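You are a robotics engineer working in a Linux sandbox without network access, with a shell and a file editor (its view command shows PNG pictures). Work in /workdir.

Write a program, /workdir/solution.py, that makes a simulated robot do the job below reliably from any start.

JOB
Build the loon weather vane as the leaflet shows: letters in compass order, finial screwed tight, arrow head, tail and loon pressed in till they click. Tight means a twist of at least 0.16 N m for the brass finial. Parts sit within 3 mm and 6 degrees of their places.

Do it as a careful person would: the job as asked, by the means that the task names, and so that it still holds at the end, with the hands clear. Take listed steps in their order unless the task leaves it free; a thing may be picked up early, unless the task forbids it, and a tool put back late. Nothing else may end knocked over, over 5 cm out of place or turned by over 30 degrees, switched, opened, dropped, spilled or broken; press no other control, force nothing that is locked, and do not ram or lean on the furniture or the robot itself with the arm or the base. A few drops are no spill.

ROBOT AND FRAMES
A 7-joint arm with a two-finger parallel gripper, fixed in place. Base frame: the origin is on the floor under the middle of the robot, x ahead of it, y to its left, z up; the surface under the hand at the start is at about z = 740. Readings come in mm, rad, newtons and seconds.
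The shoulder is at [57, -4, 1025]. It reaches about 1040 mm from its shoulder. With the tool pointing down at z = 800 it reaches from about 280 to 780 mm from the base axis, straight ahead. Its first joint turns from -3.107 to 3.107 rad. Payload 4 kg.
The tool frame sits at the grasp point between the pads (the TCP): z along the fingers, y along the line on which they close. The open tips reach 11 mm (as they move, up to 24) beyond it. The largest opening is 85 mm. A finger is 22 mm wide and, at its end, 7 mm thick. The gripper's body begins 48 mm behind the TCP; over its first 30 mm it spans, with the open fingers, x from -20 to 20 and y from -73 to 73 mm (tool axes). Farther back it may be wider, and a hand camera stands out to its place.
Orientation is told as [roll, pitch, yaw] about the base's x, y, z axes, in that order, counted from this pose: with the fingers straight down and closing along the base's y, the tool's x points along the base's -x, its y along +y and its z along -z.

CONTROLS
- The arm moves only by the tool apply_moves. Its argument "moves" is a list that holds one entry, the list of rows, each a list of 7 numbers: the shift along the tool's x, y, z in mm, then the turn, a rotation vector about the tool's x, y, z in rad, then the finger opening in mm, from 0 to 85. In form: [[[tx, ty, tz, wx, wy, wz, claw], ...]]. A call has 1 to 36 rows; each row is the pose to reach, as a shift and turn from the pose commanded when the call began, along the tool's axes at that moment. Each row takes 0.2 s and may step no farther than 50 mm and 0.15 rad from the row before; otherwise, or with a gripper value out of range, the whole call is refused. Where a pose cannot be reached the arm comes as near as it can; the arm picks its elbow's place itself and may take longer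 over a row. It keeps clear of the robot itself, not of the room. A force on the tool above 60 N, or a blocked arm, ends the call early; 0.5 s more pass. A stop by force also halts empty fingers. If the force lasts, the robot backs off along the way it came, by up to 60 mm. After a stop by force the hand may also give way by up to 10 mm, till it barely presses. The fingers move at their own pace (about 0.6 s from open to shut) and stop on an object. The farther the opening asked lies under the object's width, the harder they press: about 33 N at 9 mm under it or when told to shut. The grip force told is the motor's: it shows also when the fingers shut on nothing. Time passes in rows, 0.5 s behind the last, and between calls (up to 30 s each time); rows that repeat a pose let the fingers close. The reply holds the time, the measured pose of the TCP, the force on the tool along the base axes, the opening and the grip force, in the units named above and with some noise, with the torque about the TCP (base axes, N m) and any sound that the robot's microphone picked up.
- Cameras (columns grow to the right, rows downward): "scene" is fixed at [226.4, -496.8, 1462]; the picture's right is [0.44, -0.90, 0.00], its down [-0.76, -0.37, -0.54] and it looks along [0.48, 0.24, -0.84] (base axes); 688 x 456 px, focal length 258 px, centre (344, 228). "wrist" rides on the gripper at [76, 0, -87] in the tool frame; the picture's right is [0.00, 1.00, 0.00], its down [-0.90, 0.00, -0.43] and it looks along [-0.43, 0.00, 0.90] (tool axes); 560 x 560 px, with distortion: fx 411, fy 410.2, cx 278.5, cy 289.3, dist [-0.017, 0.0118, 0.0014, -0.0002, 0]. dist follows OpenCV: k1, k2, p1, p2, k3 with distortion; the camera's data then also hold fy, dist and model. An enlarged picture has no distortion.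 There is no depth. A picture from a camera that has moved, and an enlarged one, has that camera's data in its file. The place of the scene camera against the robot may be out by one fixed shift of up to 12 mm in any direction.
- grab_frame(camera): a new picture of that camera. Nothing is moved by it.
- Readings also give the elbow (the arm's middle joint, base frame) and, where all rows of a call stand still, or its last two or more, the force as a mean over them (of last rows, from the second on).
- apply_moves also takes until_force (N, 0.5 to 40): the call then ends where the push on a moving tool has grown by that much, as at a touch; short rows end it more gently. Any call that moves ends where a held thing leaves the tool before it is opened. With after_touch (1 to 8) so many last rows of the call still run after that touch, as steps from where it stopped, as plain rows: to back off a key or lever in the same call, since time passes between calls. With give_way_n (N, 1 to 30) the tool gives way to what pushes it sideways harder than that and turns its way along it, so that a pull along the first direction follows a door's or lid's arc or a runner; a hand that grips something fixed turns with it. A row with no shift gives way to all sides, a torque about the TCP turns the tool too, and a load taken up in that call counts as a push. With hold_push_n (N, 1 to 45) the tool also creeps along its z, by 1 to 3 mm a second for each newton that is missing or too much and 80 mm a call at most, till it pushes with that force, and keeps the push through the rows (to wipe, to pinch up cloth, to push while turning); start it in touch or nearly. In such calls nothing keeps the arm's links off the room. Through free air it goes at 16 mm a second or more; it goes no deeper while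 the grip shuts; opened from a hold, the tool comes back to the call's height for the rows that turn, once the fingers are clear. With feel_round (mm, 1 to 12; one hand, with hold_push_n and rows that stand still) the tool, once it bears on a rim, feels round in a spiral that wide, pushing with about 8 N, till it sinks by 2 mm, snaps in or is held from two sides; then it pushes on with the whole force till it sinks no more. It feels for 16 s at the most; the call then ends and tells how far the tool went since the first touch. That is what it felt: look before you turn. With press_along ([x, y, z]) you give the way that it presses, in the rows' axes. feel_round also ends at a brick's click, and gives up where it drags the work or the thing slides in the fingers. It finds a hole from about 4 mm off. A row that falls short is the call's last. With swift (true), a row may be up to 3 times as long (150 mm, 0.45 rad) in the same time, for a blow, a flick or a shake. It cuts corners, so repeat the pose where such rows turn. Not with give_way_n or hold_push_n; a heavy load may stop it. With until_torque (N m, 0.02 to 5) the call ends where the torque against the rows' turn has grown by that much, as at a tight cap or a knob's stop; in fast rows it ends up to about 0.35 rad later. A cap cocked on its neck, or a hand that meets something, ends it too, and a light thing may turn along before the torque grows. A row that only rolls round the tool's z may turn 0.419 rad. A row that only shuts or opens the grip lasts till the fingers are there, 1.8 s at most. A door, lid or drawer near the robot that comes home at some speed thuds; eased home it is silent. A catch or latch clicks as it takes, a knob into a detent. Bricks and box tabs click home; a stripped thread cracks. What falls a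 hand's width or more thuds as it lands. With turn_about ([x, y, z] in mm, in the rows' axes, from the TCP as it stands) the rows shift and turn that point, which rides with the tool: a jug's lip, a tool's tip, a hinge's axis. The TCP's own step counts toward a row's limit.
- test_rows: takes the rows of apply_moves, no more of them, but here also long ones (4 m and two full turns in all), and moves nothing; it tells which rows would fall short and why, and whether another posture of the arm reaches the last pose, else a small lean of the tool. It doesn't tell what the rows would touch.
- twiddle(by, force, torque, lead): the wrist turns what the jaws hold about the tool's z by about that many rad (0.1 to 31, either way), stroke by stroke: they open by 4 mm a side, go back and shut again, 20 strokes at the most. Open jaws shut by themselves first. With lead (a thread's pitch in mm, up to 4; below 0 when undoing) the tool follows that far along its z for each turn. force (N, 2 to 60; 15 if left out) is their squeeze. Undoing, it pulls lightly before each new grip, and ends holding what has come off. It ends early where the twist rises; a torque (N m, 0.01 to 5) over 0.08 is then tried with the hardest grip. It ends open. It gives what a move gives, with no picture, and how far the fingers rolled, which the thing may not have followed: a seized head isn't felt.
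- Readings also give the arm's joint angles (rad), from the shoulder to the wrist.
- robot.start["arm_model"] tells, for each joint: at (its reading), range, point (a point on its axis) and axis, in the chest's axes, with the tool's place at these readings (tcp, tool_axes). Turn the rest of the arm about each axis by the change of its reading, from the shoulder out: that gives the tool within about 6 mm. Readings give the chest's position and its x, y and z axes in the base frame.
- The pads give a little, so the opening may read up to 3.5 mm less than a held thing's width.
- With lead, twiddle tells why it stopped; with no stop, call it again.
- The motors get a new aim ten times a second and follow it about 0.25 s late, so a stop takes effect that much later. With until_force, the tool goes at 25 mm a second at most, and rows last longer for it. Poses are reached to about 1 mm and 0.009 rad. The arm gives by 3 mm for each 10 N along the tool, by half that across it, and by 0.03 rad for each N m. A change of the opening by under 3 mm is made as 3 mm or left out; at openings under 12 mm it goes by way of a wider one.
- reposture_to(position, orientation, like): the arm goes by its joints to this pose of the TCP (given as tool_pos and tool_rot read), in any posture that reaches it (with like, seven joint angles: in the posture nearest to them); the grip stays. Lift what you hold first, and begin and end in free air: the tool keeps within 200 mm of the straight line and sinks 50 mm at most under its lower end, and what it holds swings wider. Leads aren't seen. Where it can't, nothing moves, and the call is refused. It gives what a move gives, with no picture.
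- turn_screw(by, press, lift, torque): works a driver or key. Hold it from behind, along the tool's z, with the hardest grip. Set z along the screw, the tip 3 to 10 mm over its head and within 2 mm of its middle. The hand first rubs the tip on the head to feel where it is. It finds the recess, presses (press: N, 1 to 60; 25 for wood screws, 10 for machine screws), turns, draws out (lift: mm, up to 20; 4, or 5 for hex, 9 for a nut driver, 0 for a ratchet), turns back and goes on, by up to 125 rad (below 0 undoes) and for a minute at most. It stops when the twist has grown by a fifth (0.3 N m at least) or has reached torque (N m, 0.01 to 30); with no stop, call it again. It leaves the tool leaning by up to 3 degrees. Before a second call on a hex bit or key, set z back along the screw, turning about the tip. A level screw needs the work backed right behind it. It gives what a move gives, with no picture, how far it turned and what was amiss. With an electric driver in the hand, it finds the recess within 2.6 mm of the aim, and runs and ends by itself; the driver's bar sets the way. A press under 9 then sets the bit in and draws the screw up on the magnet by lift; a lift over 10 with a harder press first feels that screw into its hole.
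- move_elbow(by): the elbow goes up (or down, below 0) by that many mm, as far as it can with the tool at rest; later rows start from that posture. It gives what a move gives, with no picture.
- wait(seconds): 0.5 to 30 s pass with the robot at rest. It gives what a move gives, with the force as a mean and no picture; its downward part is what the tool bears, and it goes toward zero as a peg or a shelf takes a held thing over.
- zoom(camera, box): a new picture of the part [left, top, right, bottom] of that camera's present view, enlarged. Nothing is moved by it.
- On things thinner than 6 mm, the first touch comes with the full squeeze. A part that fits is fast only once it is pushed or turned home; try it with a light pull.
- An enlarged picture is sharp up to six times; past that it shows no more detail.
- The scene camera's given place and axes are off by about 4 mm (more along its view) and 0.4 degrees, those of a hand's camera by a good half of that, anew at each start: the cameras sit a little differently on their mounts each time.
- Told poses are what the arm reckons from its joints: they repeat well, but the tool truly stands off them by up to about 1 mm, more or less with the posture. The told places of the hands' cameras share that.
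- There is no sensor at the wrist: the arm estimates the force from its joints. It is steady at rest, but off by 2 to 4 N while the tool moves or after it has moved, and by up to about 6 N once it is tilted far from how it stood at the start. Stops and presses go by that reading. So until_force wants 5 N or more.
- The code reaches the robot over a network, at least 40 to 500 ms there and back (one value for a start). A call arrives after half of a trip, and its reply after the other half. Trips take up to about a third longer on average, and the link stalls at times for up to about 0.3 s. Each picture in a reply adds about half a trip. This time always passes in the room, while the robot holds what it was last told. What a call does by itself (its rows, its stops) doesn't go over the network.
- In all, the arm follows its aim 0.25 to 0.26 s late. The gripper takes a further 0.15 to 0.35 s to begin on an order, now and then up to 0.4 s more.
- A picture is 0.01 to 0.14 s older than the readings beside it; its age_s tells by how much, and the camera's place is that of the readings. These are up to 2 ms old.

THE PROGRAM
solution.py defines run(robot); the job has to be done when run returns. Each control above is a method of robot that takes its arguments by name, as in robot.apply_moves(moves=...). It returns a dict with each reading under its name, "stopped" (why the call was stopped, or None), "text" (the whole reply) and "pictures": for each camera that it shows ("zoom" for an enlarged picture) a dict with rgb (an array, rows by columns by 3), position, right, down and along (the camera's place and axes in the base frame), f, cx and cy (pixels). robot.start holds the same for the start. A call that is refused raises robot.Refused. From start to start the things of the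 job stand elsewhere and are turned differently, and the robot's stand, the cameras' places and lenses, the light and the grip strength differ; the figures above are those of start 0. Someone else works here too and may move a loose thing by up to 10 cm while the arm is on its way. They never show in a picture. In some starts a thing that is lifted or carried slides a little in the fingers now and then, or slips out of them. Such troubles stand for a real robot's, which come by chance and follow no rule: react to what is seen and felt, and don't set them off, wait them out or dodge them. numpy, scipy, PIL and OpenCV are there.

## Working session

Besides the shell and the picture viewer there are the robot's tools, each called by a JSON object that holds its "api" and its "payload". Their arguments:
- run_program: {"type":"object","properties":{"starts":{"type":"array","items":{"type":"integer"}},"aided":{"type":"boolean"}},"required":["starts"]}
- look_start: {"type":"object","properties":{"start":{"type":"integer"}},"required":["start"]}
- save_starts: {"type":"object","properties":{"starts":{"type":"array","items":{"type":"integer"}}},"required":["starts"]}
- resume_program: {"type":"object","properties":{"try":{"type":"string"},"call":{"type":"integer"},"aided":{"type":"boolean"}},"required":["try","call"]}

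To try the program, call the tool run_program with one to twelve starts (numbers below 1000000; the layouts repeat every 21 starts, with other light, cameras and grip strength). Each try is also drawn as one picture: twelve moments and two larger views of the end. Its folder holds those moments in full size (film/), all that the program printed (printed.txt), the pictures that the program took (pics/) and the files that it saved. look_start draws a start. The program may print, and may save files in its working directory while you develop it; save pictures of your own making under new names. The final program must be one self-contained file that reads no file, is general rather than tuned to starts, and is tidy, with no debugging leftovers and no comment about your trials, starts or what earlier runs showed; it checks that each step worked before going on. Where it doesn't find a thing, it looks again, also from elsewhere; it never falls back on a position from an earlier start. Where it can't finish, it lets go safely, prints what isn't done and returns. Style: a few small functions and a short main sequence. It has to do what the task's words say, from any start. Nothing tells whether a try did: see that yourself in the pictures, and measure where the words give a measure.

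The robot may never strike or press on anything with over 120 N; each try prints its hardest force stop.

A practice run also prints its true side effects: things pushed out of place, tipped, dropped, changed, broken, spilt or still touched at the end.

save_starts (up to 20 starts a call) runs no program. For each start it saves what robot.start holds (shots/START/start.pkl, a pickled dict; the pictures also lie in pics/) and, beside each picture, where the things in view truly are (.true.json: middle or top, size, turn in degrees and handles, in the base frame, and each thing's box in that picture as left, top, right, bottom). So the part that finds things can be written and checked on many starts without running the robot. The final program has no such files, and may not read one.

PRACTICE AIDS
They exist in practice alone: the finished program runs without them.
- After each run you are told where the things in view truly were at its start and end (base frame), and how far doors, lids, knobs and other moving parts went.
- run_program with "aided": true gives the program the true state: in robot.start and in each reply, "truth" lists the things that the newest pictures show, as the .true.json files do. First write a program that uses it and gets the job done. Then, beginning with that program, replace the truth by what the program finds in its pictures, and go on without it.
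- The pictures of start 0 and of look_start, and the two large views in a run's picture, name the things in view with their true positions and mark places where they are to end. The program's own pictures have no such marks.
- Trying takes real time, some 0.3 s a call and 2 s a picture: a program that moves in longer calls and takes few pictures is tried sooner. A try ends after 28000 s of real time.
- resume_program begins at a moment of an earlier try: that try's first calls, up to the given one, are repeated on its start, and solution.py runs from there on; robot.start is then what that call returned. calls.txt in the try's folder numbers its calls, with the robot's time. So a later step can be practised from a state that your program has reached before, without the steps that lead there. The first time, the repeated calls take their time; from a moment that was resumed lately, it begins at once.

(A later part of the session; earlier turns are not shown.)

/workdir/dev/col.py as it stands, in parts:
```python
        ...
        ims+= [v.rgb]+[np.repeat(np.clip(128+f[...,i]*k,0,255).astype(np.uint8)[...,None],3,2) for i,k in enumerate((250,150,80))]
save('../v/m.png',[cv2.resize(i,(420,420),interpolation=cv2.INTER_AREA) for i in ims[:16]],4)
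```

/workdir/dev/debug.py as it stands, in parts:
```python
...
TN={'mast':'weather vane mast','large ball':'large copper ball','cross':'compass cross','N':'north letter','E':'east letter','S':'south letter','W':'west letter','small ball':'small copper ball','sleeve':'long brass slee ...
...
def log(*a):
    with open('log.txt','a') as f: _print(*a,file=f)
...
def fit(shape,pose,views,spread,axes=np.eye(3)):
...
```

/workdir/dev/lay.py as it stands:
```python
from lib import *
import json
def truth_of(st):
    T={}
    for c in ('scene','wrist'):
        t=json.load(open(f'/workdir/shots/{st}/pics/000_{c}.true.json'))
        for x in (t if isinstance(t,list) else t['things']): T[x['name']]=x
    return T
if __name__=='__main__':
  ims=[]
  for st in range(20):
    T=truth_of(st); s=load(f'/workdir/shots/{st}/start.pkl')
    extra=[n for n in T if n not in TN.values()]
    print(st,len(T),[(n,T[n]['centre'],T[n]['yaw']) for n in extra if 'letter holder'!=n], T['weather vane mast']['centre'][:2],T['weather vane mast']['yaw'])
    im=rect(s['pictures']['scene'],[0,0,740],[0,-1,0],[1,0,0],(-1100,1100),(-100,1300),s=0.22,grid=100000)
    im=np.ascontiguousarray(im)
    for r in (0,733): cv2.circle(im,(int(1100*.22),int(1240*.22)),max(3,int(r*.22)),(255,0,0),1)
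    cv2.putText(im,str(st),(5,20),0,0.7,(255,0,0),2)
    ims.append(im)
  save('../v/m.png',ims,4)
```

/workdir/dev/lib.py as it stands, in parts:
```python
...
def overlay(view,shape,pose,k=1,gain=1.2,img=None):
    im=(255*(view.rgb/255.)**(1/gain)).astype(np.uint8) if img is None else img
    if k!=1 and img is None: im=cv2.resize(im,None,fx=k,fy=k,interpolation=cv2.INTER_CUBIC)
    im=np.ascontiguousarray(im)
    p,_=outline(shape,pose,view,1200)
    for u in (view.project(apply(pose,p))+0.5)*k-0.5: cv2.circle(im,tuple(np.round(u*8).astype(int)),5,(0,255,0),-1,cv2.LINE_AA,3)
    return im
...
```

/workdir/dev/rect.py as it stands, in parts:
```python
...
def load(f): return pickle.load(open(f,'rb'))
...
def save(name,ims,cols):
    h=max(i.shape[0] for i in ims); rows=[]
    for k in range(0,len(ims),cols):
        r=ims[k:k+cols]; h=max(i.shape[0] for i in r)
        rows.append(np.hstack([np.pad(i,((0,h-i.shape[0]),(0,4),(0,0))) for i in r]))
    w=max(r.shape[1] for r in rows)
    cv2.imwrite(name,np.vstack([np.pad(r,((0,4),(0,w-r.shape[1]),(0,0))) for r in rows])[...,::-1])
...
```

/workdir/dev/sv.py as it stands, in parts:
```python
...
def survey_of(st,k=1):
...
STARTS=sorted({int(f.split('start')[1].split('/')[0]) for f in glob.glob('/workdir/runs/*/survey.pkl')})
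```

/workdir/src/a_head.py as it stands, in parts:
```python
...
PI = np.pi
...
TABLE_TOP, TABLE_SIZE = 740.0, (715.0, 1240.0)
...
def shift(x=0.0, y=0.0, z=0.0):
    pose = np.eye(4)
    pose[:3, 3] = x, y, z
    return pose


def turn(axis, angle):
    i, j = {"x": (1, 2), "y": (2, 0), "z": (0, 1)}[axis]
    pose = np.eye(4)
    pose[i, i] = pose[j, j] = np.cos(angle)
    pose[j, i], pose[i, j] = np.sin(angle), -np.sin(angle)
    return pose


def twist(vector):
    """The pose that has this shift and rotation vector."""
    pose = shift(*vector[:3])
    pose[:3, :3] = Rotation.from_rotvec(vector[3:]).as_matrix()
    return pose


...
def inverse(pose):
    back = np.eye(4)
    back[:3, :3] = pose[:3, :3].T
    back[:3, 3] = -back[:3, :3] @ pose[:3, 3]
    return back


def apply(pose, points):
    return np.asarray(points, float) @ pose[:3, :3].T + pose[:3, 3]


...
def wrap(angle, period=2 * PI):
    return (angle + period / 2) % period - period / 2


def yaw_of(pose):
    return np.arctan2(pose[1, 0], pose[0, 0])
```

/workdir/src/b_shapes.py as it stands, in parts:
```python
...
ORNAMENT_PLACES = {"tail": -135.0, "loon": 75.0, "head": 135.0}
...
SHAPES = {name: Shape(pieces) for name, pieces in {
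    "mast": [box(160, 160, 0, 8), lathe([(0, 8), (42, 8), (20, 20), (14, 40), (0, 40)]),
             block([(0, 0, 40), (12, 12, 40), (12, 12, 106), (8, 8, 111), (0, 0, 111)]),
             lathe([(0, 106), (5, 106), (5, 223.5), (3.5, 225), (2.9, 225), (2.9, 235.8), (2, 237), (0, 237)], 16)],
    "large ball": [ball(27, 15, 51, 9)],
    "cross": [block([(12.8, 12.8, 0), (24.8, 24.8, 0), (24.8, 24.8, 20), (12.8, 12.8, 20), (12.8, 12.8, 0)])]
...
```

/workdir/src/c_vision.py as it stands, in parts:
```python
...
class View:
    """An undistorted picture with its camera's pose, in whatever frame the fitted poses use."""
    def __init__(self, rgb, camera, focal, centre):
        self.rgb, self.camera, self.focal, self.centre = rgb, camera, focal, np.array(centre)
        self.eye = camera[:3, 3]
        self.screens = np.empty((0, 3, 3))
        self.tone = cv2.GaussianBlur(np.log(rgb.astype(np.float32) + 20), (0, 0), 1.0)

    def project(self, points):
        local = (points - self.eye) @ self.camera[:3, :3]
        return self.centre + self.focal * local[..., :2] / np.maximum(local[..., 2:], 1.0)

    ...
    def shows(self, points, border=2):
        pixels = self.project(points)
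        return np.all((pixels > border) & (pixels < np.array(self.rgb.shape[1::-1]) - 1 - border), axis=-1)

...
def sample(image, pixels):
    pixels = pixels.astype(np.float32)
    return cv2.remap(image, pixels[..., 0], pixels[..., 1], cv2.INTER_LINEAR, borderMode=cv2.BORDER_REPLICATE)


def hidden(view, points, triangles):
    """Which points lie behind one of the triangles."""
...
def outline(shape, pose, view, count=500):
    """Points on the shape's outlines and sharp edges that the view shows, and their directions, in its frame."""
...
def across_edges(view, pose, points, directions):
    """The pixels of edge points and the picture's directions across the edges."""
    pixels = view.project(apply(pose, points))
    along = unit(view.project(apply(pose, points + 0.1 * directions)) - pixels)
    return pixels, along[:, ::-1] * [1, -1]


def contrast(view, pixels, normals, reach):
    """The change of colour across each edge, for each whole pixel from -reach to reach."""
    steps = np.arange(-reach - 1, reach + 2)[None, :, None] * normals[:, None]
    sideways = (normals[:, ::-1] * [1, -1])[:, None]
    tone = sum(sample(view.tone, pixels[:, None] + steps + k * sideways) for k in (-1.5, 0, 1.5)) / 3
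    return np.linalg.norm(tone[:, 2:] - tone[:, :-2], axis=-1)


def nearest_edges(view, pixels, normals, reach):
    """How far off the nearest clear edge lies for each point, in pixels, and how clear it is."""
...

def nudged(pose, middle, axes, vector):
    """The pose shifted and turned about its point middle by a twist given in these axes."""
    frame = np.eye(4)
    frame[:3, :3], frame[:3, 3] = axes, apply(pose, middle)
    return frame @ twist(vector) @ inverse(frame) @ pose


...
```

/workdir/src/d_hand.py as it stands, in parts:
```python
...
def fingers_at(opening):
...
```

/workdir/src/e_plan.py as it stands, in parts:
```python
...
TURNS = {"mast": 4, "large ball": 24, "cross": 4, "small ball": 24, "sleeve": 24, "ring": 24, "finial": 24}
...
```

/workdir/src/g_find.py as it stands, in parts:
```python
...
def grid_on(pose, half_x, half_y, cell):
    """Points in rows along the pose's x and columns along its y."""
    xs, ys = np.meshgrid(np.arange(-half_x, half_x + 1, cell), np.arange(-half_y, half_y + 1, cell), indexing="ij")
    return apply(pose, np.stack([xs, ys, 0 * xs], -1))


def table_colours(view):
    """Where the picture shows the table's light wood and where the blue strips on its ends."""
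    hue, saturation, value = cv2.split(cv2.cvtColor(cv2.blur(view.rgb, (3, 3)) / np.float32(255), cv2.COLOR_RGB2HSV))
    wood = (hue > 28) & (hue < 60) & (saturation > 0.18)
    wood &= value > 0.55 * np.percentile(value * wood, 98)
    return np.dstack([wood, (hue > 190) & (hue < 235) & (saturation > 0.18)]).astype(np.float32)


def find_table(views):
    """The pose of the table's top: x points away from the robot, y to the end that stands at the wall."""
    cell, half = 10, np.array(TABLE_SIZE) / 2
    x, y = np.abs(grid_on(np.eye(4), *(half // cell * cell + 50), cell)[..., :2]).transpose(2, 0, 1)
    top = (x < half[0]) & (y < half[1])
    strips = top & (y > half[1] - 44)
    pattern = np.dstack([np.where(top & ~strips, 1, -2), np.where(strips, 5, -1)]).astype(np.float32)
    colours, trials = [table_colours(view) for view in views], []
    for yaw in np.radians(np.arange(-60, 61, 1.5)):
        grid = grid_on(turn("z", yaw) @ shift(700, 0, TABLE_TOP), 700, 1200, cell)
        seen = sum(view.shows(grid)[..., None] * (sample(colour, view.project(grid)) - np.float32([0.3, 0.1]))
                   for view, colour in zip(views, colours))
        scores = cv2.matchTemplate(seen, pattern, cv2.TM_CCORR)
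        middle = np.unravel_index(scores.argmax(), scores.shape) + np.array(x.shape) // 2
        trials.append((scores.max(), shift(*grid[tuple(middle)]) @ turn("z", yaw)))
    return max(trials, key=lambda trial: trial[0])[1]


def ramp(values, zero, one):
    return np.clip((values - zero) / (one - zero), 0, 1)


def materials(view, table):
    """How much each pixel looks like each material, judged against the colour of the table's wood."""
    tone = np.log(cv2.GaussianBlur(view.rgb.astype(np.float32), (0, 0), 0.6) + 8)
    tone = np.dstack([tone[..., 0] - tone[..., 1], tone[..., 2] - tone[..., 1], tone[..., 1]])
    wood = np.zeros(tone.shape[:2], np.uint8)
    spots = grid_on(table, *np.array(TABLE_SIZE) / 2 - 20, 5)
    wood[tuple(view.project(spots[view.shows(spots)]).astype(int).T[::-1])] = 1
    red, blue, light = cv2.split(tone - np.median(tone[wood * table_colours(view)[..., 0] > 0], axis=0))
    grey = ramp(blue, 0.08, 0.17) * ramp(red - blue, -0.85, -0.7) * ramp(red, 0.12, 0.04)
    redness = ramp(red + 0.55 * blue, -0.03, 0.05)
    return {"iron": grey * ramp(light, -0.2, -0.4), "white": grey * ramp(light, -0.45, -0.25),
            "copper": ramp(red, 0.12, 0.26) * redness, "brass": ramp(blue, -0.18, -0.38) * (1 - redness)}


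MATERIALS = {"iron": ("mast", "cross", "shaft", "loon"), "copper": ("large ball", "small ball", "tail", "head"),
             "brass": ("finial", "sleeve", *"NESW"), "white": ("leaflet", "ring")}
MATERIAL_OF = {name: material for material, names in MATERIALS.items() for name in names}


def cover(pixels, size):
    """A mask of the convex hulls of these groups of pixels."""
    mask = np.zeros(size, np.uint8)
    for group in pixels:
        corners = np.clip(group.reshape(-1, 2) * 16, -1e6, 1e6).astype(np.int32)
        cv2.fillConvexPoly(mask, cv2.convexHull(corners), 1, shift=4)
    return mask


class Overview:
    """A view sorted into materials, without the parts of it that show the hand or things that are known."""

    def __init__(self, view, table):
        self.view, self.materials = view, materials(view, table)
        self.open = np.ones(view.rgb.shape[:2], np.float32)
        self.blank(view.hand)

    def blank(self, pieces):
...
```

View /workdir/v/m.png

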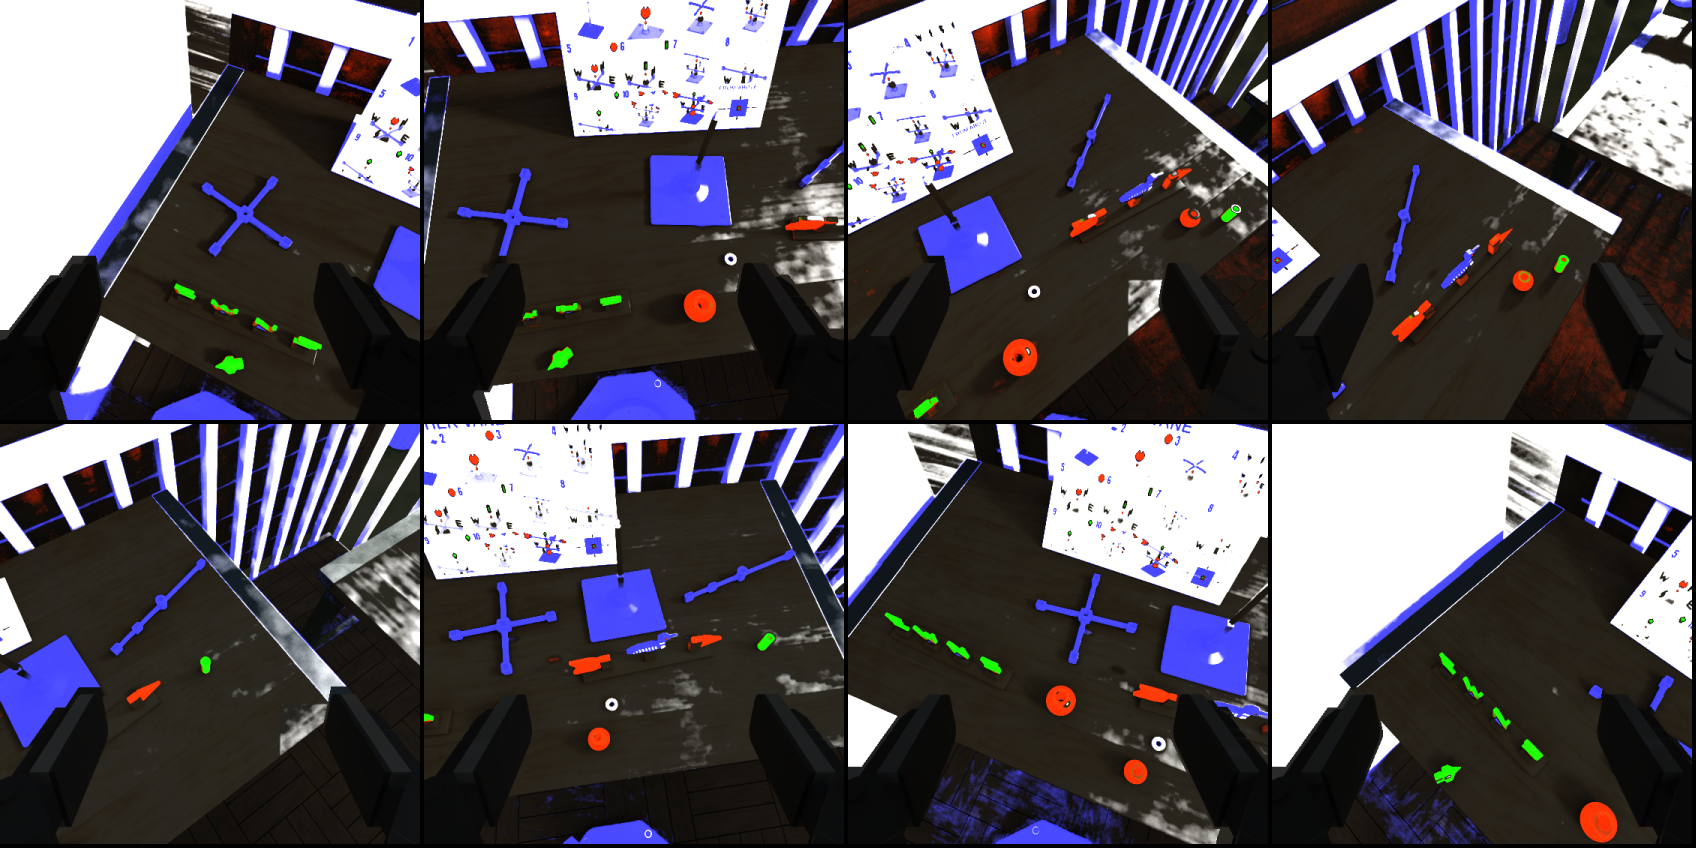

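```bash
cd /workdir; python - <<'E'
s=open('src/g_find.py').read()
s=s[:s.index('def ramp(')]+'''def ramp(values, zero, one):
    return np.clip((values - zero) / (one - zero), 0, 1)


def cover(groups, size):
    """A mask of the convex hulls of these groups of pixels."""
    mask = np.zeros(size, np.uint8)
    for group in groups:
        corners = np.clip(group.reshape(-1, 2) * 16, -1e7, 1e7).astype(np.int32)
        cv2.fillConvexPoly(mask, cv2.convexHull(corners), 1, shift=4)
    return mask


class Overview:
    """The table's part of a view, sorted into materials by how its colours differ from the wood's."""

    def __init__(self, view, table):
        self.view, self.size = view, view.rgb.shape[:2]
        spots = grid_on(table, *np.array(TABLE_SIZE) / 2 - 4, 3)
        self.open = cover([view.project(spots[view.shows(spots, -30)])], self.size).astype(np.float32)
        self.blank(view.screens)
        tone = np.log(cv2.GaussianBlur(view.rgb.astype(np.float32), (0, 0), 1) + 8)
        tone = np.dstack([tone[..., 0] - tone[..., 1], tone[..., 2] - tone[..., 1], tone[..., 1]])
        wood, strips = cv2.split(table_colours(view))
        self.wood = np.mean(wood * self.open)
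        red, blue, light = cv2.split(tone - (np.median(tone[wood * self.open > 0], axis=0) if self.wood else 0))
        grey = ramp(blue, 0.1, 0.2) * ramp(red, 0.12, 0.04) * ramp(red - blue, -0.85, -0.7)
        redness = ramp(red + 0.55 * blue, -0.03, 0.05)
        self.materials = {"iron": grey * ramp(light, -0.2, -0.4), "white": grey * ramp(light, -0.45, -0.25),
                          "copper": ramp(red, 0.14, 0.28) * redness, "brass": ramp(blue, -0.2, -0.4) * (1 - redness)}

    def blank(self, triangles):
        self.open[cv2.dilate(cover(self.view.project(triangles), self.size), np.ones((9, 9))) > 0] = 0

    def seen(self, material, points):
        """For each point, how much it looks like the material and whether it is in sight."""
        pixels = self.view.project(points)
        sight = sample(self.open, pixels) * self.view.shows(points, 0)
        return np.dstack([sample(self.materials[material], pixels) * sight, sight]).astype(np.float32)


MATERIALS = {"iron": ("mast", "cross", "shaft", "loon"), "copper": ("large ball", "small ball", "tail", "head"),
             "brass": ("finial", "sleeve", *"NESW"), "white": ("leaflet", "ring")}
MATERIAL_OF = {name: material for material, names in MATERIALS.items() for name in names}


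class Silhouette:
    """The pieces of a part that have its material, lying on the table in one of the ways it can."""

    def __init__(self, name, rest):
        pieces = [apply(rest, piece).reshape(-1, 3) for piece in SHAPES[name].pieces[:2 if name == "mast" else None]]
        corners = np.concatenate(pieces)
        self.middle = (corners.min(0) + corners.max(0)) / 2
        self.pieces, self.rest = [piece - self.middle for piece in pieces], shift(*-self.middle) @ rest
        self.radius = np.linalg.norm(corners - self.middle, axis=1).max()
        self.material, self.cell = MATERIAL_OF[name], max(1.0, self.radius / 50)
        self.half = int(1.3 * self.radius / self.cell) + 6
        self.period = 2 * PI / (TURNS.get(name, 1) if abs(rest[2, 2]) > 0.9 else 1)

    def mask(self, eye, yaw):
        """The shadow that it casts on the level of its middle when lit from eye, which is told from there."""
        pieces = [apply(turn("z", yaw), piece) for piece in self.pieces]
        flat = [eye + (piece - eye) * eye[2] / np.maximum(eye[2] - piece[:, 2:], 20) for piece in pieces]
        side = 2 * self.half + 1
        mask = cover([3 * (piece[:, 1::-1] / self.cell + self.half) + 1 for piece in flat], (3 * side, 3 * side))
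        return cv2.resize(mask.astype(np.float32), (side, side), interpolation=cv2.INTER_AREA)

    def spots(self, overviews, table):
        """The places where most of its material shows."""
        grid = grid_on(table @ shift(z=self.middle[2]), *np.array(TABLE_SIZE) / 2, 4)
        seen = sum(overview.seen(self.material, grid) for overview in overviews)
        amount = cv2.GaussianBlur(seen[..., 0] / np.maximum(seen[..., 1], 1), (0, 0), self.radius / 9)
        peaks = (amount == cv2.dilate(amount, np.ones((9, 9)))) & (amount > 0.01)
        return grid[peaks][np.argsort(-amount[peaks])[:12]]

    def match(self, overviews, spot):
        """Its overlap with its material in the pictures where that is largest near spot, and that pose."""
        steps = int(0.7 * self.radius / self.cell)
        grid = grid_on(shift(*spot), *[(self.half + steps) * self.cell] * 2, self.cell)
        sights = {}
        for overview in overviews:
            if overview.view.shows(grid[::8, ::8]).any():
                eye = tuple(overview.view.eye - spot)
                sights[eye] = sights.get(eye, 0) + overview.seen(self.material, grid)
        best = 0.0, shift(*spot) @ self.rest
        for yaw in np.arange(0, self.period - 0.01, 0.27 if self.radius < 50 else 0.15 if self.radius < 120 else 0.08):
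            common, total = np.zeros((2, 2 * steps + 1, 2 * steps + 1))
            for eye, seen in sights.items():
                mask = self.mask(np.array(eye), yaw)
                halo = cv2.dilate(mask, np.ones((11, 11))) - mask
                common += cv2.matchTemplate(seen[..., 0].copy(), mask, cv2.TM_CCORR)
                total += cv2.matchTemplate(seen, np.dstack([halo, mask]), cv2.TM_CCORR) + 0.05 * mask.sum()
            overlap = common / (total + 1)
            if overlap.max() > best[0]:
                offset = (np.array(np.unravel_index(overlap.argmax(), overlap.shape)) - steps) * self.cell
                best = overlap.max(), shift(*spot) @ shift(*offset) @ turn("z", yaw) @ self.rest
        return best


def matches(overviews, table, name, rests):
    """The likely poses of a part, each with a score from its colour and its edges."""
    shape, rough, found = SHAPES[name], [], []
    for rest in rests:
        silhouette = Silhouette(name, rest)
        rough += [silhouette.match(overviews, spot) for spot in silhouette.spots(overviews, table)]
    rough.sort(key=lambda match: -match[0])
    for overlap, pose in [match for match in rough[:6] if match[0] > max(0.25, 0.65 * rough[0][0])]:
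        views = [overview.view for overview in overviews if overview.view.shows(apply(pose, shape.points), 10).any()]
        for yaw in (0,) if name in TURNS and name != "finial" else (0, PI):
            turned = nudged(pose, shape.middle, np.eye(3), [0, 0, 0, 0, 0, yaw])
            turned, share = fit(shape, turned, views, (3, 3, 0, 0, 0, min(0.15, 8 / shape.radius)))
            found.append((overlap * share, name, turned, overlap))
    return found


'''
s=s.replace("np.arange(-half_x, half_x + 1, cell), np.arange(-half_y, half_y + 1, cell)","*[np.arange(-half, half + cell / 2, cell) for half in (half_x, half_y)]")
open('src/g_find.py','w').write(s)
E
cd dev; cat >> sv.py <<'E'
def tiles_of(st):
    f=sorted(glob.glob(f'/workdir/runs/*_start{st}/survey.pkl'))[-1]; d=pickle.load(open(f,'rb')); V=[]
    for v in d['views']:
        for t in v['tiles']:
            w=View(cv2.imdecode(t[0],1),v['camera'],t[1],(t[2]-.5,t[3]-.5)); w.screens=apply(v['tool'],fingers_at(85).triangles); V.append(w)
    T=truth_of(st); T.update(d['truth'])
    return V,T,d
E
cat > s1.py <<'E'
from sv import *
import sys
cv2.setNumThreads(1)
REST={n:[np.eye(4)] for n in MATERIAL_OF}
REST.update({n:[shift(z=24)] for n in 'NESW'}); REST.update({n:[shift(z=46)] for n in ORNAMENT_PLACES}); REST['finial']=[shift(z=13.6)@turn('y',PI/2)]
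for st in map(int,sys.argv[1:]):
    V,T,d=tiles_of(st); t=time.time(); table=find_table(V); g=grid_on(table,340,600,20)
    O=[Overview(v,table) for v in V if v.shows(g).sum()>5]; O=[o for o in O if o.wood>0.03]; print(table[:2,3],len(O),time.time()-t)
    for n in ['leaflet','mast']+[n for n in TN if n!='mast']:
        t=time.time(); C=sorted(matches(O,table,n,REST[n]),key=lambda m:-m[0])
        if not C: print(st,n,'none'); continue
        P=C[0][2]
        tr=T.get(TN.get(n)); mid=lambda P: apply(P,SHAPES[n].middle)
        other=[c[0] for c in C if np.linalg.norm(mid(c[2])-mid(P))>30][:2]; flip=[c[0] for c in C if np.linalg.norm(mid(c[2])-mid(P))<30 and c[2][:3,:3].ravel()@P[:3,:3].ravel()<0][:1]
        print(st,n,round(C[0][0],2),round(C[0][3],2),np.round(other,2),np.round(flip,2),(mid(P)-tr['centre']).round(1) if tr else mid(P),round(np.degrees(wrap(yaw_of(P)-np.radians(tr['yaw'] if tr else 0),2*PI/TURNS.get(n,1)))),f'{time.time()-t:.1f}s')
        if n in('leaflet','mast'):
            for o in O: o.blank(apply(P,SHAPES[n].triangles))
E
export OMP_NUM_THREADS=1 OPENBLAS_NUM_THREADS=1; python s1.py 0 > /tmp/a & python s1.py 17 >/tmp/b; wait; cat /tmp/a /tmp/b
```

```text
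[ 650. -230.] 31 9.897391557693481
0 leaflet 0.13 0.66 [] [0.07] [ 838.107 -171.609  873.124] -94 4.6s
0 mast 0.51 0.83 [] [] [-1.1  0.8  0.5] 1 2.2s
0 large ball 0.69 0.81 [] [] [-1.   0.9  0.5] -3 0.5s
0 cross 0.53 0.73 [] [] [-0.7  1.4  0. ] 1 1.8s
0 N 0.41 0.68 [0.41 0.4 ] [0.4] [  3.5 -68.    0.5] -1 2.1s
0 E 0.52 0.7 [0.51 0.48] [0.51] [  10.3 -208.5    0.5] 179 2.1s
0 S 0.53 0.69 [0.47 0.46] [0.51] [-0.7  1.   0.5] -1 2.4s
0 W 0.35 0.47 [0.34 0.34] [0.34] [-1.2  0.3 -0.2] -1 2.3s
0 small ball 0.58 0.71 [0.13 0.12] [] [-0.8  1.1 -0.5] 6 0.6s
0 sleeve 0.49 0.65 [0.21 0.21] [] [-0.1  2.1 -0.5] -7 0.6s
0 shaft 0.51 0.62 [0.23 0.22] [0.49] [-0.5  1.6 -0. ] 0 5.2s
0 ring 0.04 0.5 [] [] [-126.4 -575.     0.5] 3 0.4s
0 finial 0.5 0.74 [0.13 0.11] [0.31] [-0.7 -0.  -0.4] 3 2.1s
0 tail 0.58 0.7 [] [0.28] [-1.   1.8  0. ] 1 3.5s
0 loon 0.39 0.52 [0.16 0.14] [0.18] [-0.6  1.1  0.5] 1 8.1s
0 head 0.26 0.63 [0.22 0.17] [0.24] [ 21.8 235.4  -1. ] 171 3.6s
[474.594 514.646] 33 10.757322072982788
17 leaflet 0.13 0.67 [] [0.1] [556.871 689.304 873.124] -48 5.0s
17 mast 0.45 0.86 [] [] [ 0.4 -0.8  0.5] 0 1.9s
17 large ball 0.43 0.83 [] [] [ 0.3 -0.6  0.5] -1 0.6s
17 cross 0.5 0.72 [] [] [ 0.3 -0.9 -0. ] 0 2.6s
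17 N 0.34 0.64 [0.33 0.32] [0.32] [-90.9 103.1   0.5] -4 2.2s
17 E 0.42 0.67 [0.39 0.35] [0.41] [ 0.7 -1.9  0.5] 179 2.0s
17 S 0.42 0.66 [0.42 0.34] [0.4] [-137.2  156.1    0.5] -2 1.8s
17 W 0.34 0.59 [0.29 0.28] [0.34] [ 1.7 -1.6 -0.2] 178 2.0s
17 small ball 0.66 0.86 [0.16 0.12] [] [ 0.3 -0.8 -0.5] 3 0.6s
17 sleeve 0.53 0.78 [0.21] [] [-0.7  0.1 -0.5] -1 0.3s
17 shaft 0.41 0.61 [0.18 0.17] [0.38] [-1.2  0.6  0. ] 0 9.0s
17 ring 0.16 0.65 [0.16 0.14] [] [690.  131.6   0.5] 5 0.9s
17 finial 0.44 0.63 [0.2  0.16] [0.17] [ 2.  -1.6 -0.4] -3 1.8s
17 tail 0.52 0.77 [0.07 0.06] [0.27] [ 0.2 -0.3  0. ] 1 2.3s
17 loon 0.49 0.68 [0.16 0.15] [0.2] [-0.2 -0.9  0.5] 0 7.0s
17 head 0.52 0.68 [0.27 0.22] [0.24] [-0.4  0.2 -1. ] -2 2.6s
```

```bash
cd /workdir/dev; cat > s2.py <<'E'
from sv import *
import sys
n=sys.argv[1]; ims=[]
for st in STARTS:
    V,T,d=tiles_of(st); table=find_table(survey_of(st)[0]); p=np.array(T[TN[n]]['centre']); k=0
    for v in V:
        if v.shows(p,25) and k<2 and not hidden(v,p[None],v.screens)[0]:
            o=Overview(v,table); u=v.project(p); k+=1; S=int(sys.argv[2])
            a=cv2.getRectSubPix(v.rgb,(S,S),tuple(u)); m=o.materials
            im=m['iron'][...,None]*[60,60,255]+m['white'][...,None]*[255,255,255]+m['copper'][...,None]*[255,40,0]+m['brass'][...,None]*[0,255,0]
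            b=cv2.getRectSubPix(np.clip(im,0,255).astype(np.uint8),(S,S),tuple(u)); c=cv2.resize(np.concatenate([a,b],1),(280,140)); cv2.putText(c,str(st),(2,12),0,.5,(255,0,255)); ims.append(c)
save('../v/m.png',ims,6)
E
python s2.py ring 140; cp ../v/m.png ../v/m1.png; python s2.py head 200; python - <<'E'
import numpy as np
from PIL import Image
a=[np.array(Image.open(f'/workdir/v/{n}.png')) for n in('m1','m')]; Image.fromarray(np.concatenate(a)).save('/workdir/v/m.png')
E
```

```text
Traceback (most recent call last):
  File "/workdir/dev/s2.py", line 5, in <module>
    V,T,d=tiles_of(st); table=find_table(survey_of(st)[0]); p=np.array(T[TN[n]]['centre']); k=0
                                                                       ~^^^^^^^
KeyError: 'white bearing ring'
Traceback (most recent call last):
  File "<stdin>", line 3, in <module>
ValueError: all the input array dimensions except for the concatenation axis must match exactly, but along dimension 1, the array at index 0 has size 1696 and the array at index 1 has size 1704
```

View /workdir/v/m.png

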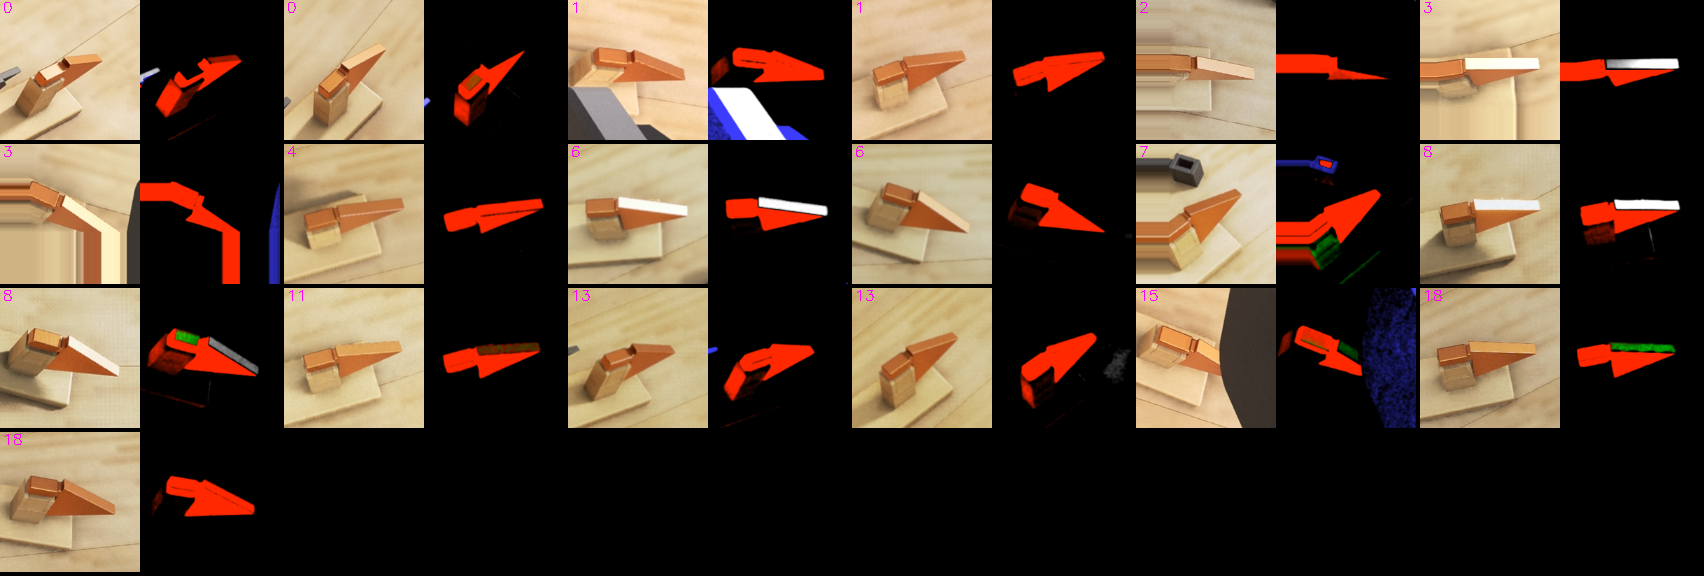

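```bash
cd /workdir/dev; sed -i "s/    V,T,d=tiles_of(st); table=/    V,T,d=tiles_of(st)\n    if TN[n] not in T: continue\n    table=/" s2.py; python s2.py ring 140
```

```text
(no output)
```

View /workdir/v/m.png

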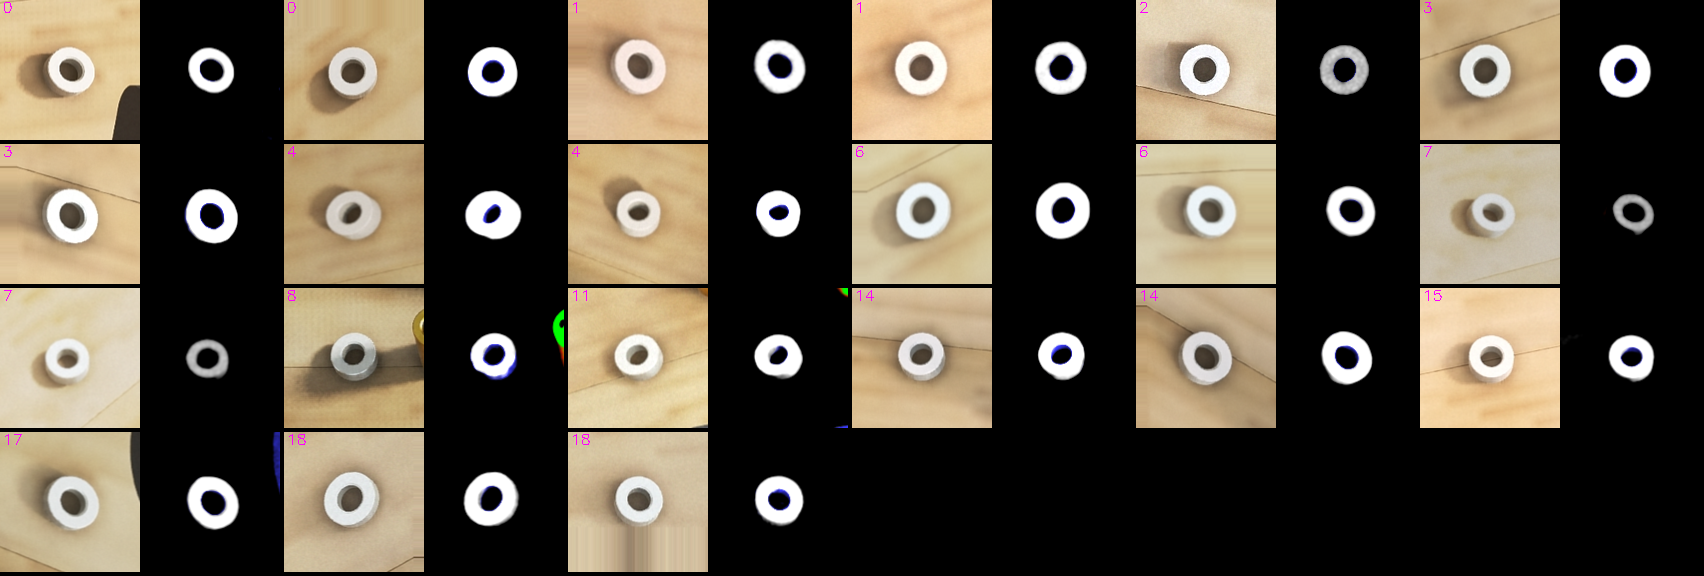

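```bash
cd /workdir; python - <<'E'
s=open('src/c_vision.py').read()
s=s.replace('''        self.tone = cv2.GaussianBlur(np.log(rgb.astype(np.float32) + 20), (0, 0), 1.0)
''','''
    @functools.cached_property
    def tone(self):
        return cv2.GaussianBlur(np.log(self.rgb.astype(np.float32) + 20), (0, 0), 1.0)
''')
s=s[:s.index('def nudged(')]+'''def nudged(pose, frame, vector):
    """The pose shifted and turned by a twist that is given in this frame."""
    return frame @ twist(vector) @ inverse(frame) @ pose


def edge_motion(view, points, normals, frame):
    """How each edge moves across itself in the picture for the six parts of a twist in the frame."""
    axes = frame[:3, :3].T
    steps = [*axes, *(np.cross(axis, points - frame[:3, 3]) for axis in axes)]
    pixels = view.project(points)
    return np.stack([np.sum((view.project(points + 1e-4 * step) - pixels) * normals, 1) for step in steps], 1) / 1e-4


def rough_fit(shape, pose, views, spread, frame):
    """The pose within +-spread at which most edges find an edge in the pictures, and their share of the votes."""
    edges = [(view, *outline(shape, pose, view, 300)) for view in views]
    edges = [(view, *across_edges(view, pose, points, directions), apply(pose, points))
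             for view, points, directions in edges if len(points) > 4]
    if not edges:
        return pose, 0.0
    lever = np.linalg.norm(np.concatenate([points for *_, points in edges]) - frame[:3, 3], axis=1).max()
    levers, grain = np.array([1, 1, 1, lever, lever, lever]), 0.35
    while np.prod(2 * np.round(spread * levers / grain) + 1) > 12000:
        grain *= 1.1
    counts = np.round(spread * levers / grain)
    grid = np.array(list(itertools.product(*[np.arange(-n, n + 1) * grain / l for n, l in zip(counts, levers)])))
    votes = []
    for view, pixels, normals, points in edges:
        moves = edge_motion(view, points, normals, frame).astype(np.float32) @ grid.T.astype(np.float32)
        reach = int(np.abs(moves).max()) + 2
        change = contrast(view, pixels, normals, reach)
        width = 2 * int(0.5 * grain * view.scale(frame[:3, 3])) + 3
        clarity = cv2.dilate(change ** 2 / (change ** 2 + 0.01), np.ones((1, width)))
        votes.append(np.take_along_axis(clarity, (moves + reach + 0.5).astype(int), 1))
    votes = np.concatenate(votes).mean(0) * (1 - 0.02 * np.sum((grid / np.maximum(spread, 1e-9)) ** 2, 1))
    return nudged(pose, frame, grid[votes.argmax()]), votes.max()


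def fine_fit(shape, pose, views, spread, frame):
    """Draws the shape onto the pictures' edges; gives the pose and the share of its edges that were found."""
    stiffness = np.diag(1 / np.maximum(spread, 1e-6) ** 2)
    total, found = np.zeros(6), [np.zeros(1)]
    for reach in (1.2, 0.8, 0.5, 0.35):
        edges = [(view, *outline(shape, pose, view)) for view in views]
        for _ in range(2):
            normal, pull, found = stiffness.copy(), -stiffness @ total, [np.zeros(1)]
            for view, points, directions in edges:
                if len(points) < 5:
                    continue
                scale = view.scale(apply(pose, points.mean(0)))
                width = max(reach * scale, 1.5)
                pixels, normals = across_edges(view, pose, points, directions)
                offsets, clarity = nearest_edges(view, pixels, normals, width)
                motion = edge_motion(view, apply(pose, points), normals, frame)
                weights = clarity / (1 + (2 * offsets / width) ** 2) ** 2 / scale ** 2 * 300 / max(len(points), 100)
                normal += motion.T @ (motion * weights[:, None])
                pull += motion.T @ (weights * offsets)
                found.append((clarity > 0.35) & (np.abs(offsets) < width))
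            step = np.linalg.solve(normal, pull)
            pose, total = nudged(pose, frame, step), total + step
    return pose, np.concatenate(found).mean()


def fit(shape, pose, views, spread, frame=None):
    """Searches within +-spread, the limits of a twist in the frame; gives the pose and the share of edges found."""
    frame = shift(*apply(pose, shape.middle)) if frame is None else frame
    spread = np.array(spread, float)
    near = np.r_[spread[:3], np.minimum(spread[3:], 0.13)]
    search = near * (near * [1, 1, 1, *[min(shape.radius, 60)] * 3] > 1)
    if search.any():
        counts = np.ceil(np.round((spread - near)[3:] / 0.26, 3))
        starts = itertools.product(*[np.arange(-count, count + 1) * 0.26 for count in counts])
        trials = [rough_fit(shape, nudged(pose, frame, (0, 0, 0, *start)), views, search, frame) for start in starts]
        pose = max(trials, key=lambda trial: trial[1])[0]
    return fine_fit(shape, pose, views, near, frame)


'''
open('src/c_vision.py','w').write(s)

s=open('src/g_find.py').read()
a=s.index('    colours, trials = [table'); b=s.index('def ramp(')
s=s[:a]+'''    ground = grid_on(shift(z=TABLE_TOP), 1500, 1500, cell)
    seen = sum(view.shows(ground)[..., None] * (sample(table_colours(view), view.project(ground)) - np.float32([0.3, 0.1]))
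               for view in views)
    trials = []
    for yaw in np.radians(np.arange(-60, 61, 1.0)):
        grid = grid_on(turn("z", yaw) @ shift(700, 0, TABLE_TOP), 700, 1200, cell)
        scores = cv2.matchTemplate(sample(seen, (grid[..., 1::-1] + 1500) / cell), pattern, cv2.TM_CCORR)
        middle = np.unravel_index(scores.argmax(), scores.shape) + np.array(x.shape) // 2
        trials.append((scores.max(), shift(*grid[tuple(middle)]) @ turn("z", yaw)))
    return max(trials, key=lambda trial: trial[0])[1]


'''+s[b:]
s=s.replace('''        wood, strips = cv2.split(table_colours(view))
''','''        wood = table_colours(view)[..., 0]
''').replace("ramp(blue, 0.1, 0.2)","ramp(blue, 0.08, 0.18)")
s=s.replace('''        amount = cv2.GaussianBlur(seen[..., 0] / np.maximum(seen[..., 1], 1), (0, 0), self.radius / 9)
''','''        likeness = seen[..., 0] / np.maximum(seen[..., 1], 1)
        amount = cv2.GaussianBlur(likeness, (0, 0), self.radius / 9) - cv2.GaussianBlur(likeness, (0, 0), self.radius / 4)
''').replace("(amount > 0.01)","(amount > 0.005)")
s=s.replace('''            turned = nudged(pose, shape.middle, np.eye(3), [0, 0, 0, 0, 0, yaw])
            turned, share = fit(shape, turned, views, (3, 3, 0, 0, 0, min(0.15, 8 / shape.radius)))
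''','''            turned = nudged(pose, shift(*apply(pose, shape.middle)), (0, 0, 0, 0, 0, yaw))
            reach = 30 if name == "leaflet" else 7
            turned, share = fit(shape, turned, views, (reach, reach, 0, 0, 0, 0.13 if shape.radius < 100 else 0.06))
''')
open('src/g_find.py','w').write(s)
E
cd dev; cat > s1.py <<'E'
from sv import *
import sys
cv2.setNumThreads(1)
REST={n:[np.eye(4)] for n in MATERIAL_OF}
REST.update({n:[shift(z=24)] for n in 'NESW'}); REST.update({n:[shift(z=46)] for n in ORNAMENT_PLACES}); REST['finial']=[shift(z=13.6)@turn('y',PI/2)]
for st in map(int,sys.argv[1:]):
    V,T,d=tiles_of(st); t0=time.time(); table=find_table(V); g=grid_on(table,340,600,20)
    O=[Overview(v,table) for v in V if v.shows(g).sum()>5]; O=[o for o in O if o.wood>0.03]; out=[]
    for n in ['leaflet','mast']+[n for n in TN if n!='mast' and n not in 'ESW']:
        C=sorted(matches(O,table,n,REST[n]),key=lambda m:-m[0])
        if not C: out.append(f'{n} NONE'); continue
        P=C[0][2]
        tr=T.get(TN.get(n)); mid=lambda P: apply(P,SHAPES[n].middle)
        other=[c[0] for c in C if np.linalg.norm(mid(c[2])-mid(P))>30][:1]; flip=[c[0] for c in C if np.linalg.norm(mid(c[2])-mid(P))<30 and c[2][:3,:3].ravel()@P[:3,:3].ravel()<0][:1]
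        e=np.linalg.norm(mid(P)-tr['centre']) if tr else 0; a=np.degrees(wrap(yaw_of(P)-np.radians(tr['yaw']),2*PI/(1 if n=='finial' else TURNS.get(n,1)))) if tr else 0
        out.append(f"{n[:5]} {100*C[0][0]:.0f}/{100*max(other+[0]):.0f}/{100*max(flip+[0]):.0f}"+(f" ERR{e:.0f},{a:.0f}" if (e>3.5 or abs(a)>8) and n!='N' else ''))
        if n in('leaflet','mast'):
            for o in O: o.blank(apply(P,SHAPES[n].triangles))
    print(st,'; '.join(out),f'{time.time()-t0:.0f}s',flush=True)
E
export OMP_NUM_THREADS=1 OPENBLAS_NUM_THREADS=1; python s1.py 0 1 2 3 4 6 7 > /tmp/a & python s1.py 8 11 13 14 15 17 18 >/tmp/b; wait; cat /tmp/a /tmp/b
```

```text
0 leafl 40/0/29; mast 51/0/0; large 69/0/0; cross 60/0/0; N 42/42/41; small 58/14/0; sleev 49/22/0; shaft 55/23/49; ring 46/18/0; finia 50/12/32 ERR1,-179; tail 57/0/27; loon 42/17/17; head 27/25/24 ERR242,172 55s
1 leafl 36/0/23; mast 51/0/0; large 60/0/0; cross 55/0/0; N 44/43/42; small 52/25/0; sleev 54/23/0; shaft 52/16/48; ring 45/12/0; finia 48/0/35; tail 55/14/27; loon 51/16/21; head 53/30/19 59s
2 leafl 35/0/24; mast 58/0/0; large 61/0/0; cross 50/0/0; N 49/48/47; small 63/21/0; sleev 42/21/0; shaft 56/15/50; ring 47/12/0; finia 54/0/36 ERR1,-13; tail 64/0/42; loon 58/19/15; head 39/32/19 50s
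3 leafl 32/0/24; mast 54/0/0; large 61/0/0; cross 46/0/0; N 46/46/38; small 49/15/0; sleev 39/14/0; shaft 45/18/39; ring 29/12/0; finia 52/0/33; tail 32/0/24; loon 43/21/18; head 26/26/15 35s
4 leafl 34/0/29; mast 37/0/0; large 54/0/0; cross 32/0/0; N 44/44/38; small 62/0/0; sleev 50/18/0; shaft 44/16/39; ring 46/10/0; finia 38/24/38 ERR4,171; tail 45/20/24; loon 48/19/21; head 53/32/21 45s
6 leafl 39/0/24; mast 46/0/0; large 49/8/0; cross 40/0/0; N 36/36/34; small 46/15/0; sleev 51/15/0; shaft 53/20/49; ring 39/18/0; finia 42/17/26; tail 55/8/28; loon 43/20/19; head 36/24/15 48s
7 leafl 35/0/26; mast 44/0/0; large 57/17/0; cross 61/0/0; N 40/35/32; small 64/23/0; sleev 59/23/0; shaft 16/12/16 ERR747,33; ring 13/13/0 ERR1128,-0; finia 49/20/29 ERR1,-116; tail 55/17/27; loon 28/18/21; head 43/27/22 62s
8 leafl 33/0/20; mast 50/0/0; large 64/0/0; cross 52/0/0; N 33/30/30; small 52/22/0; sleev 57/18/0; shaft 43/18/39; ring 38/18/0; finia 46/21/21 ERR1,-46; tail 48/16/22; loon 39/19/19; head 32/24/13 63s
11 leafl 35/0/33; mast 47/0/0; large 54/0/0; cross 52/0/0; N 51/51/47; small 59/15/0; sleev 72/0/0; shaft 47/17/42; ring 55/7/0; finia 48/19/37; tail 58/0/25; loon 56/22/19; head 43/29/18 51s
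13 leafl 26/0/23; mast 36/0/0; large 52/0/0; cross 39/0/0; N 42/37/41; small 60/17/0; sleev 32/0/0; shaft 35/17/30; ring 39/12/0; finia 46/17/36; tail 39/14/24; loon 29/21/18; head 32/27/18 53s
14 leafl 31/0/26; mast 56/0/0; large 54/0/0; cross 48/9/0; N 47/42/45; small 65/15/0; sleev 60/18/0; shaft 49/17/44; ring 39/12/0; finia 47/14/26 ERR1,169; tail 51/0/35; loon 56/16/21; head 36/32/20 39s
15 leafl 33/0/30; mast 54/0/0; large 45/0/0; cross 47/0/0; N 39/36/36; small 47/12/0; sleev 39/18/0; shaft 63/22/55; ring 51/11/0; finia 39/0/33; tail 41/15/28; loon 59/18/22; head 40/33/23 47s
17 leafl 31/0/27; mast 51/0/0; large 45/0/0; cross 50/0/0; N 36/31/32; small 64/11/0; sleev 52/23/0; shaft 42/18/39; ring 44/10/0; finia 44/17/20; tail 52/9/24; loon 50/15/19; head 52/29/24 44s
18 leafl 28/0/27; mast 50/0/0; large 52/13/0; cross 57/0/0; N 43/41/37; small 65/15/0; sleev 70/21/0; shaft 47/17/43; ring 38/13/0; finia 50/17/34; tail 47/0/28; loon 49/19/20; head 49/26/21 43s
```

```bash
cd /workdir/dev; cat > s3.py <<'E'
from sv import *
ims=[]
for st in (0,2,4,7,8,14):
    V,T,d=tiles_of(st); table=find_table(V); g=grid_on(table,340,600,20)
    O=[Overview(v,table) for v in V if v.shows(g).sum()>5]; O=[o for o in O if o.wood>0.03]
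    if st==7:
        print(table[:2,3],np.degrees(yaw_of(table)))
        p=np.array(T['arrow shaft']['centre']); J=[]
        for v in V:
            if v.shows(p,-100):
                o=Overview(v,table); m=o.materials; print(o.wood)
                im=m['iron'][...,None]*[60,60,255]+m['white'][...,None]*[255,255,255]+m['copper'][...,None]*[255,40,0]+m['brass'][...,None]*[0,255,0]
                J+=[v.rgb,np.clip(im*o.open[...,None]+v.rgb*.2,0,255).astype(np.uint8)]
    P=max(matches(O,table,'finial',[shift(z=13.6)@turn('y',PI/2)]),key=lambda m:m[0])[2]; p=apply(P,(0,0,23))
    v=max([o.view for o in O],key=lambda v:-np.abs(v.project(p)-280).max())
    ims.append(cv2.resize(cv2.getRectSubPix(overlay(v,SHAPES['finial'],P),(140,140),tuple(v.project(p))),(280,280)))
save('../v/m.png',ims+[cv2.resize(j,(280,280)) for j in J],6)
E
python s3.py
```

```text
[537.401 509.117] 45.0
0.6567634
0.7936448
```

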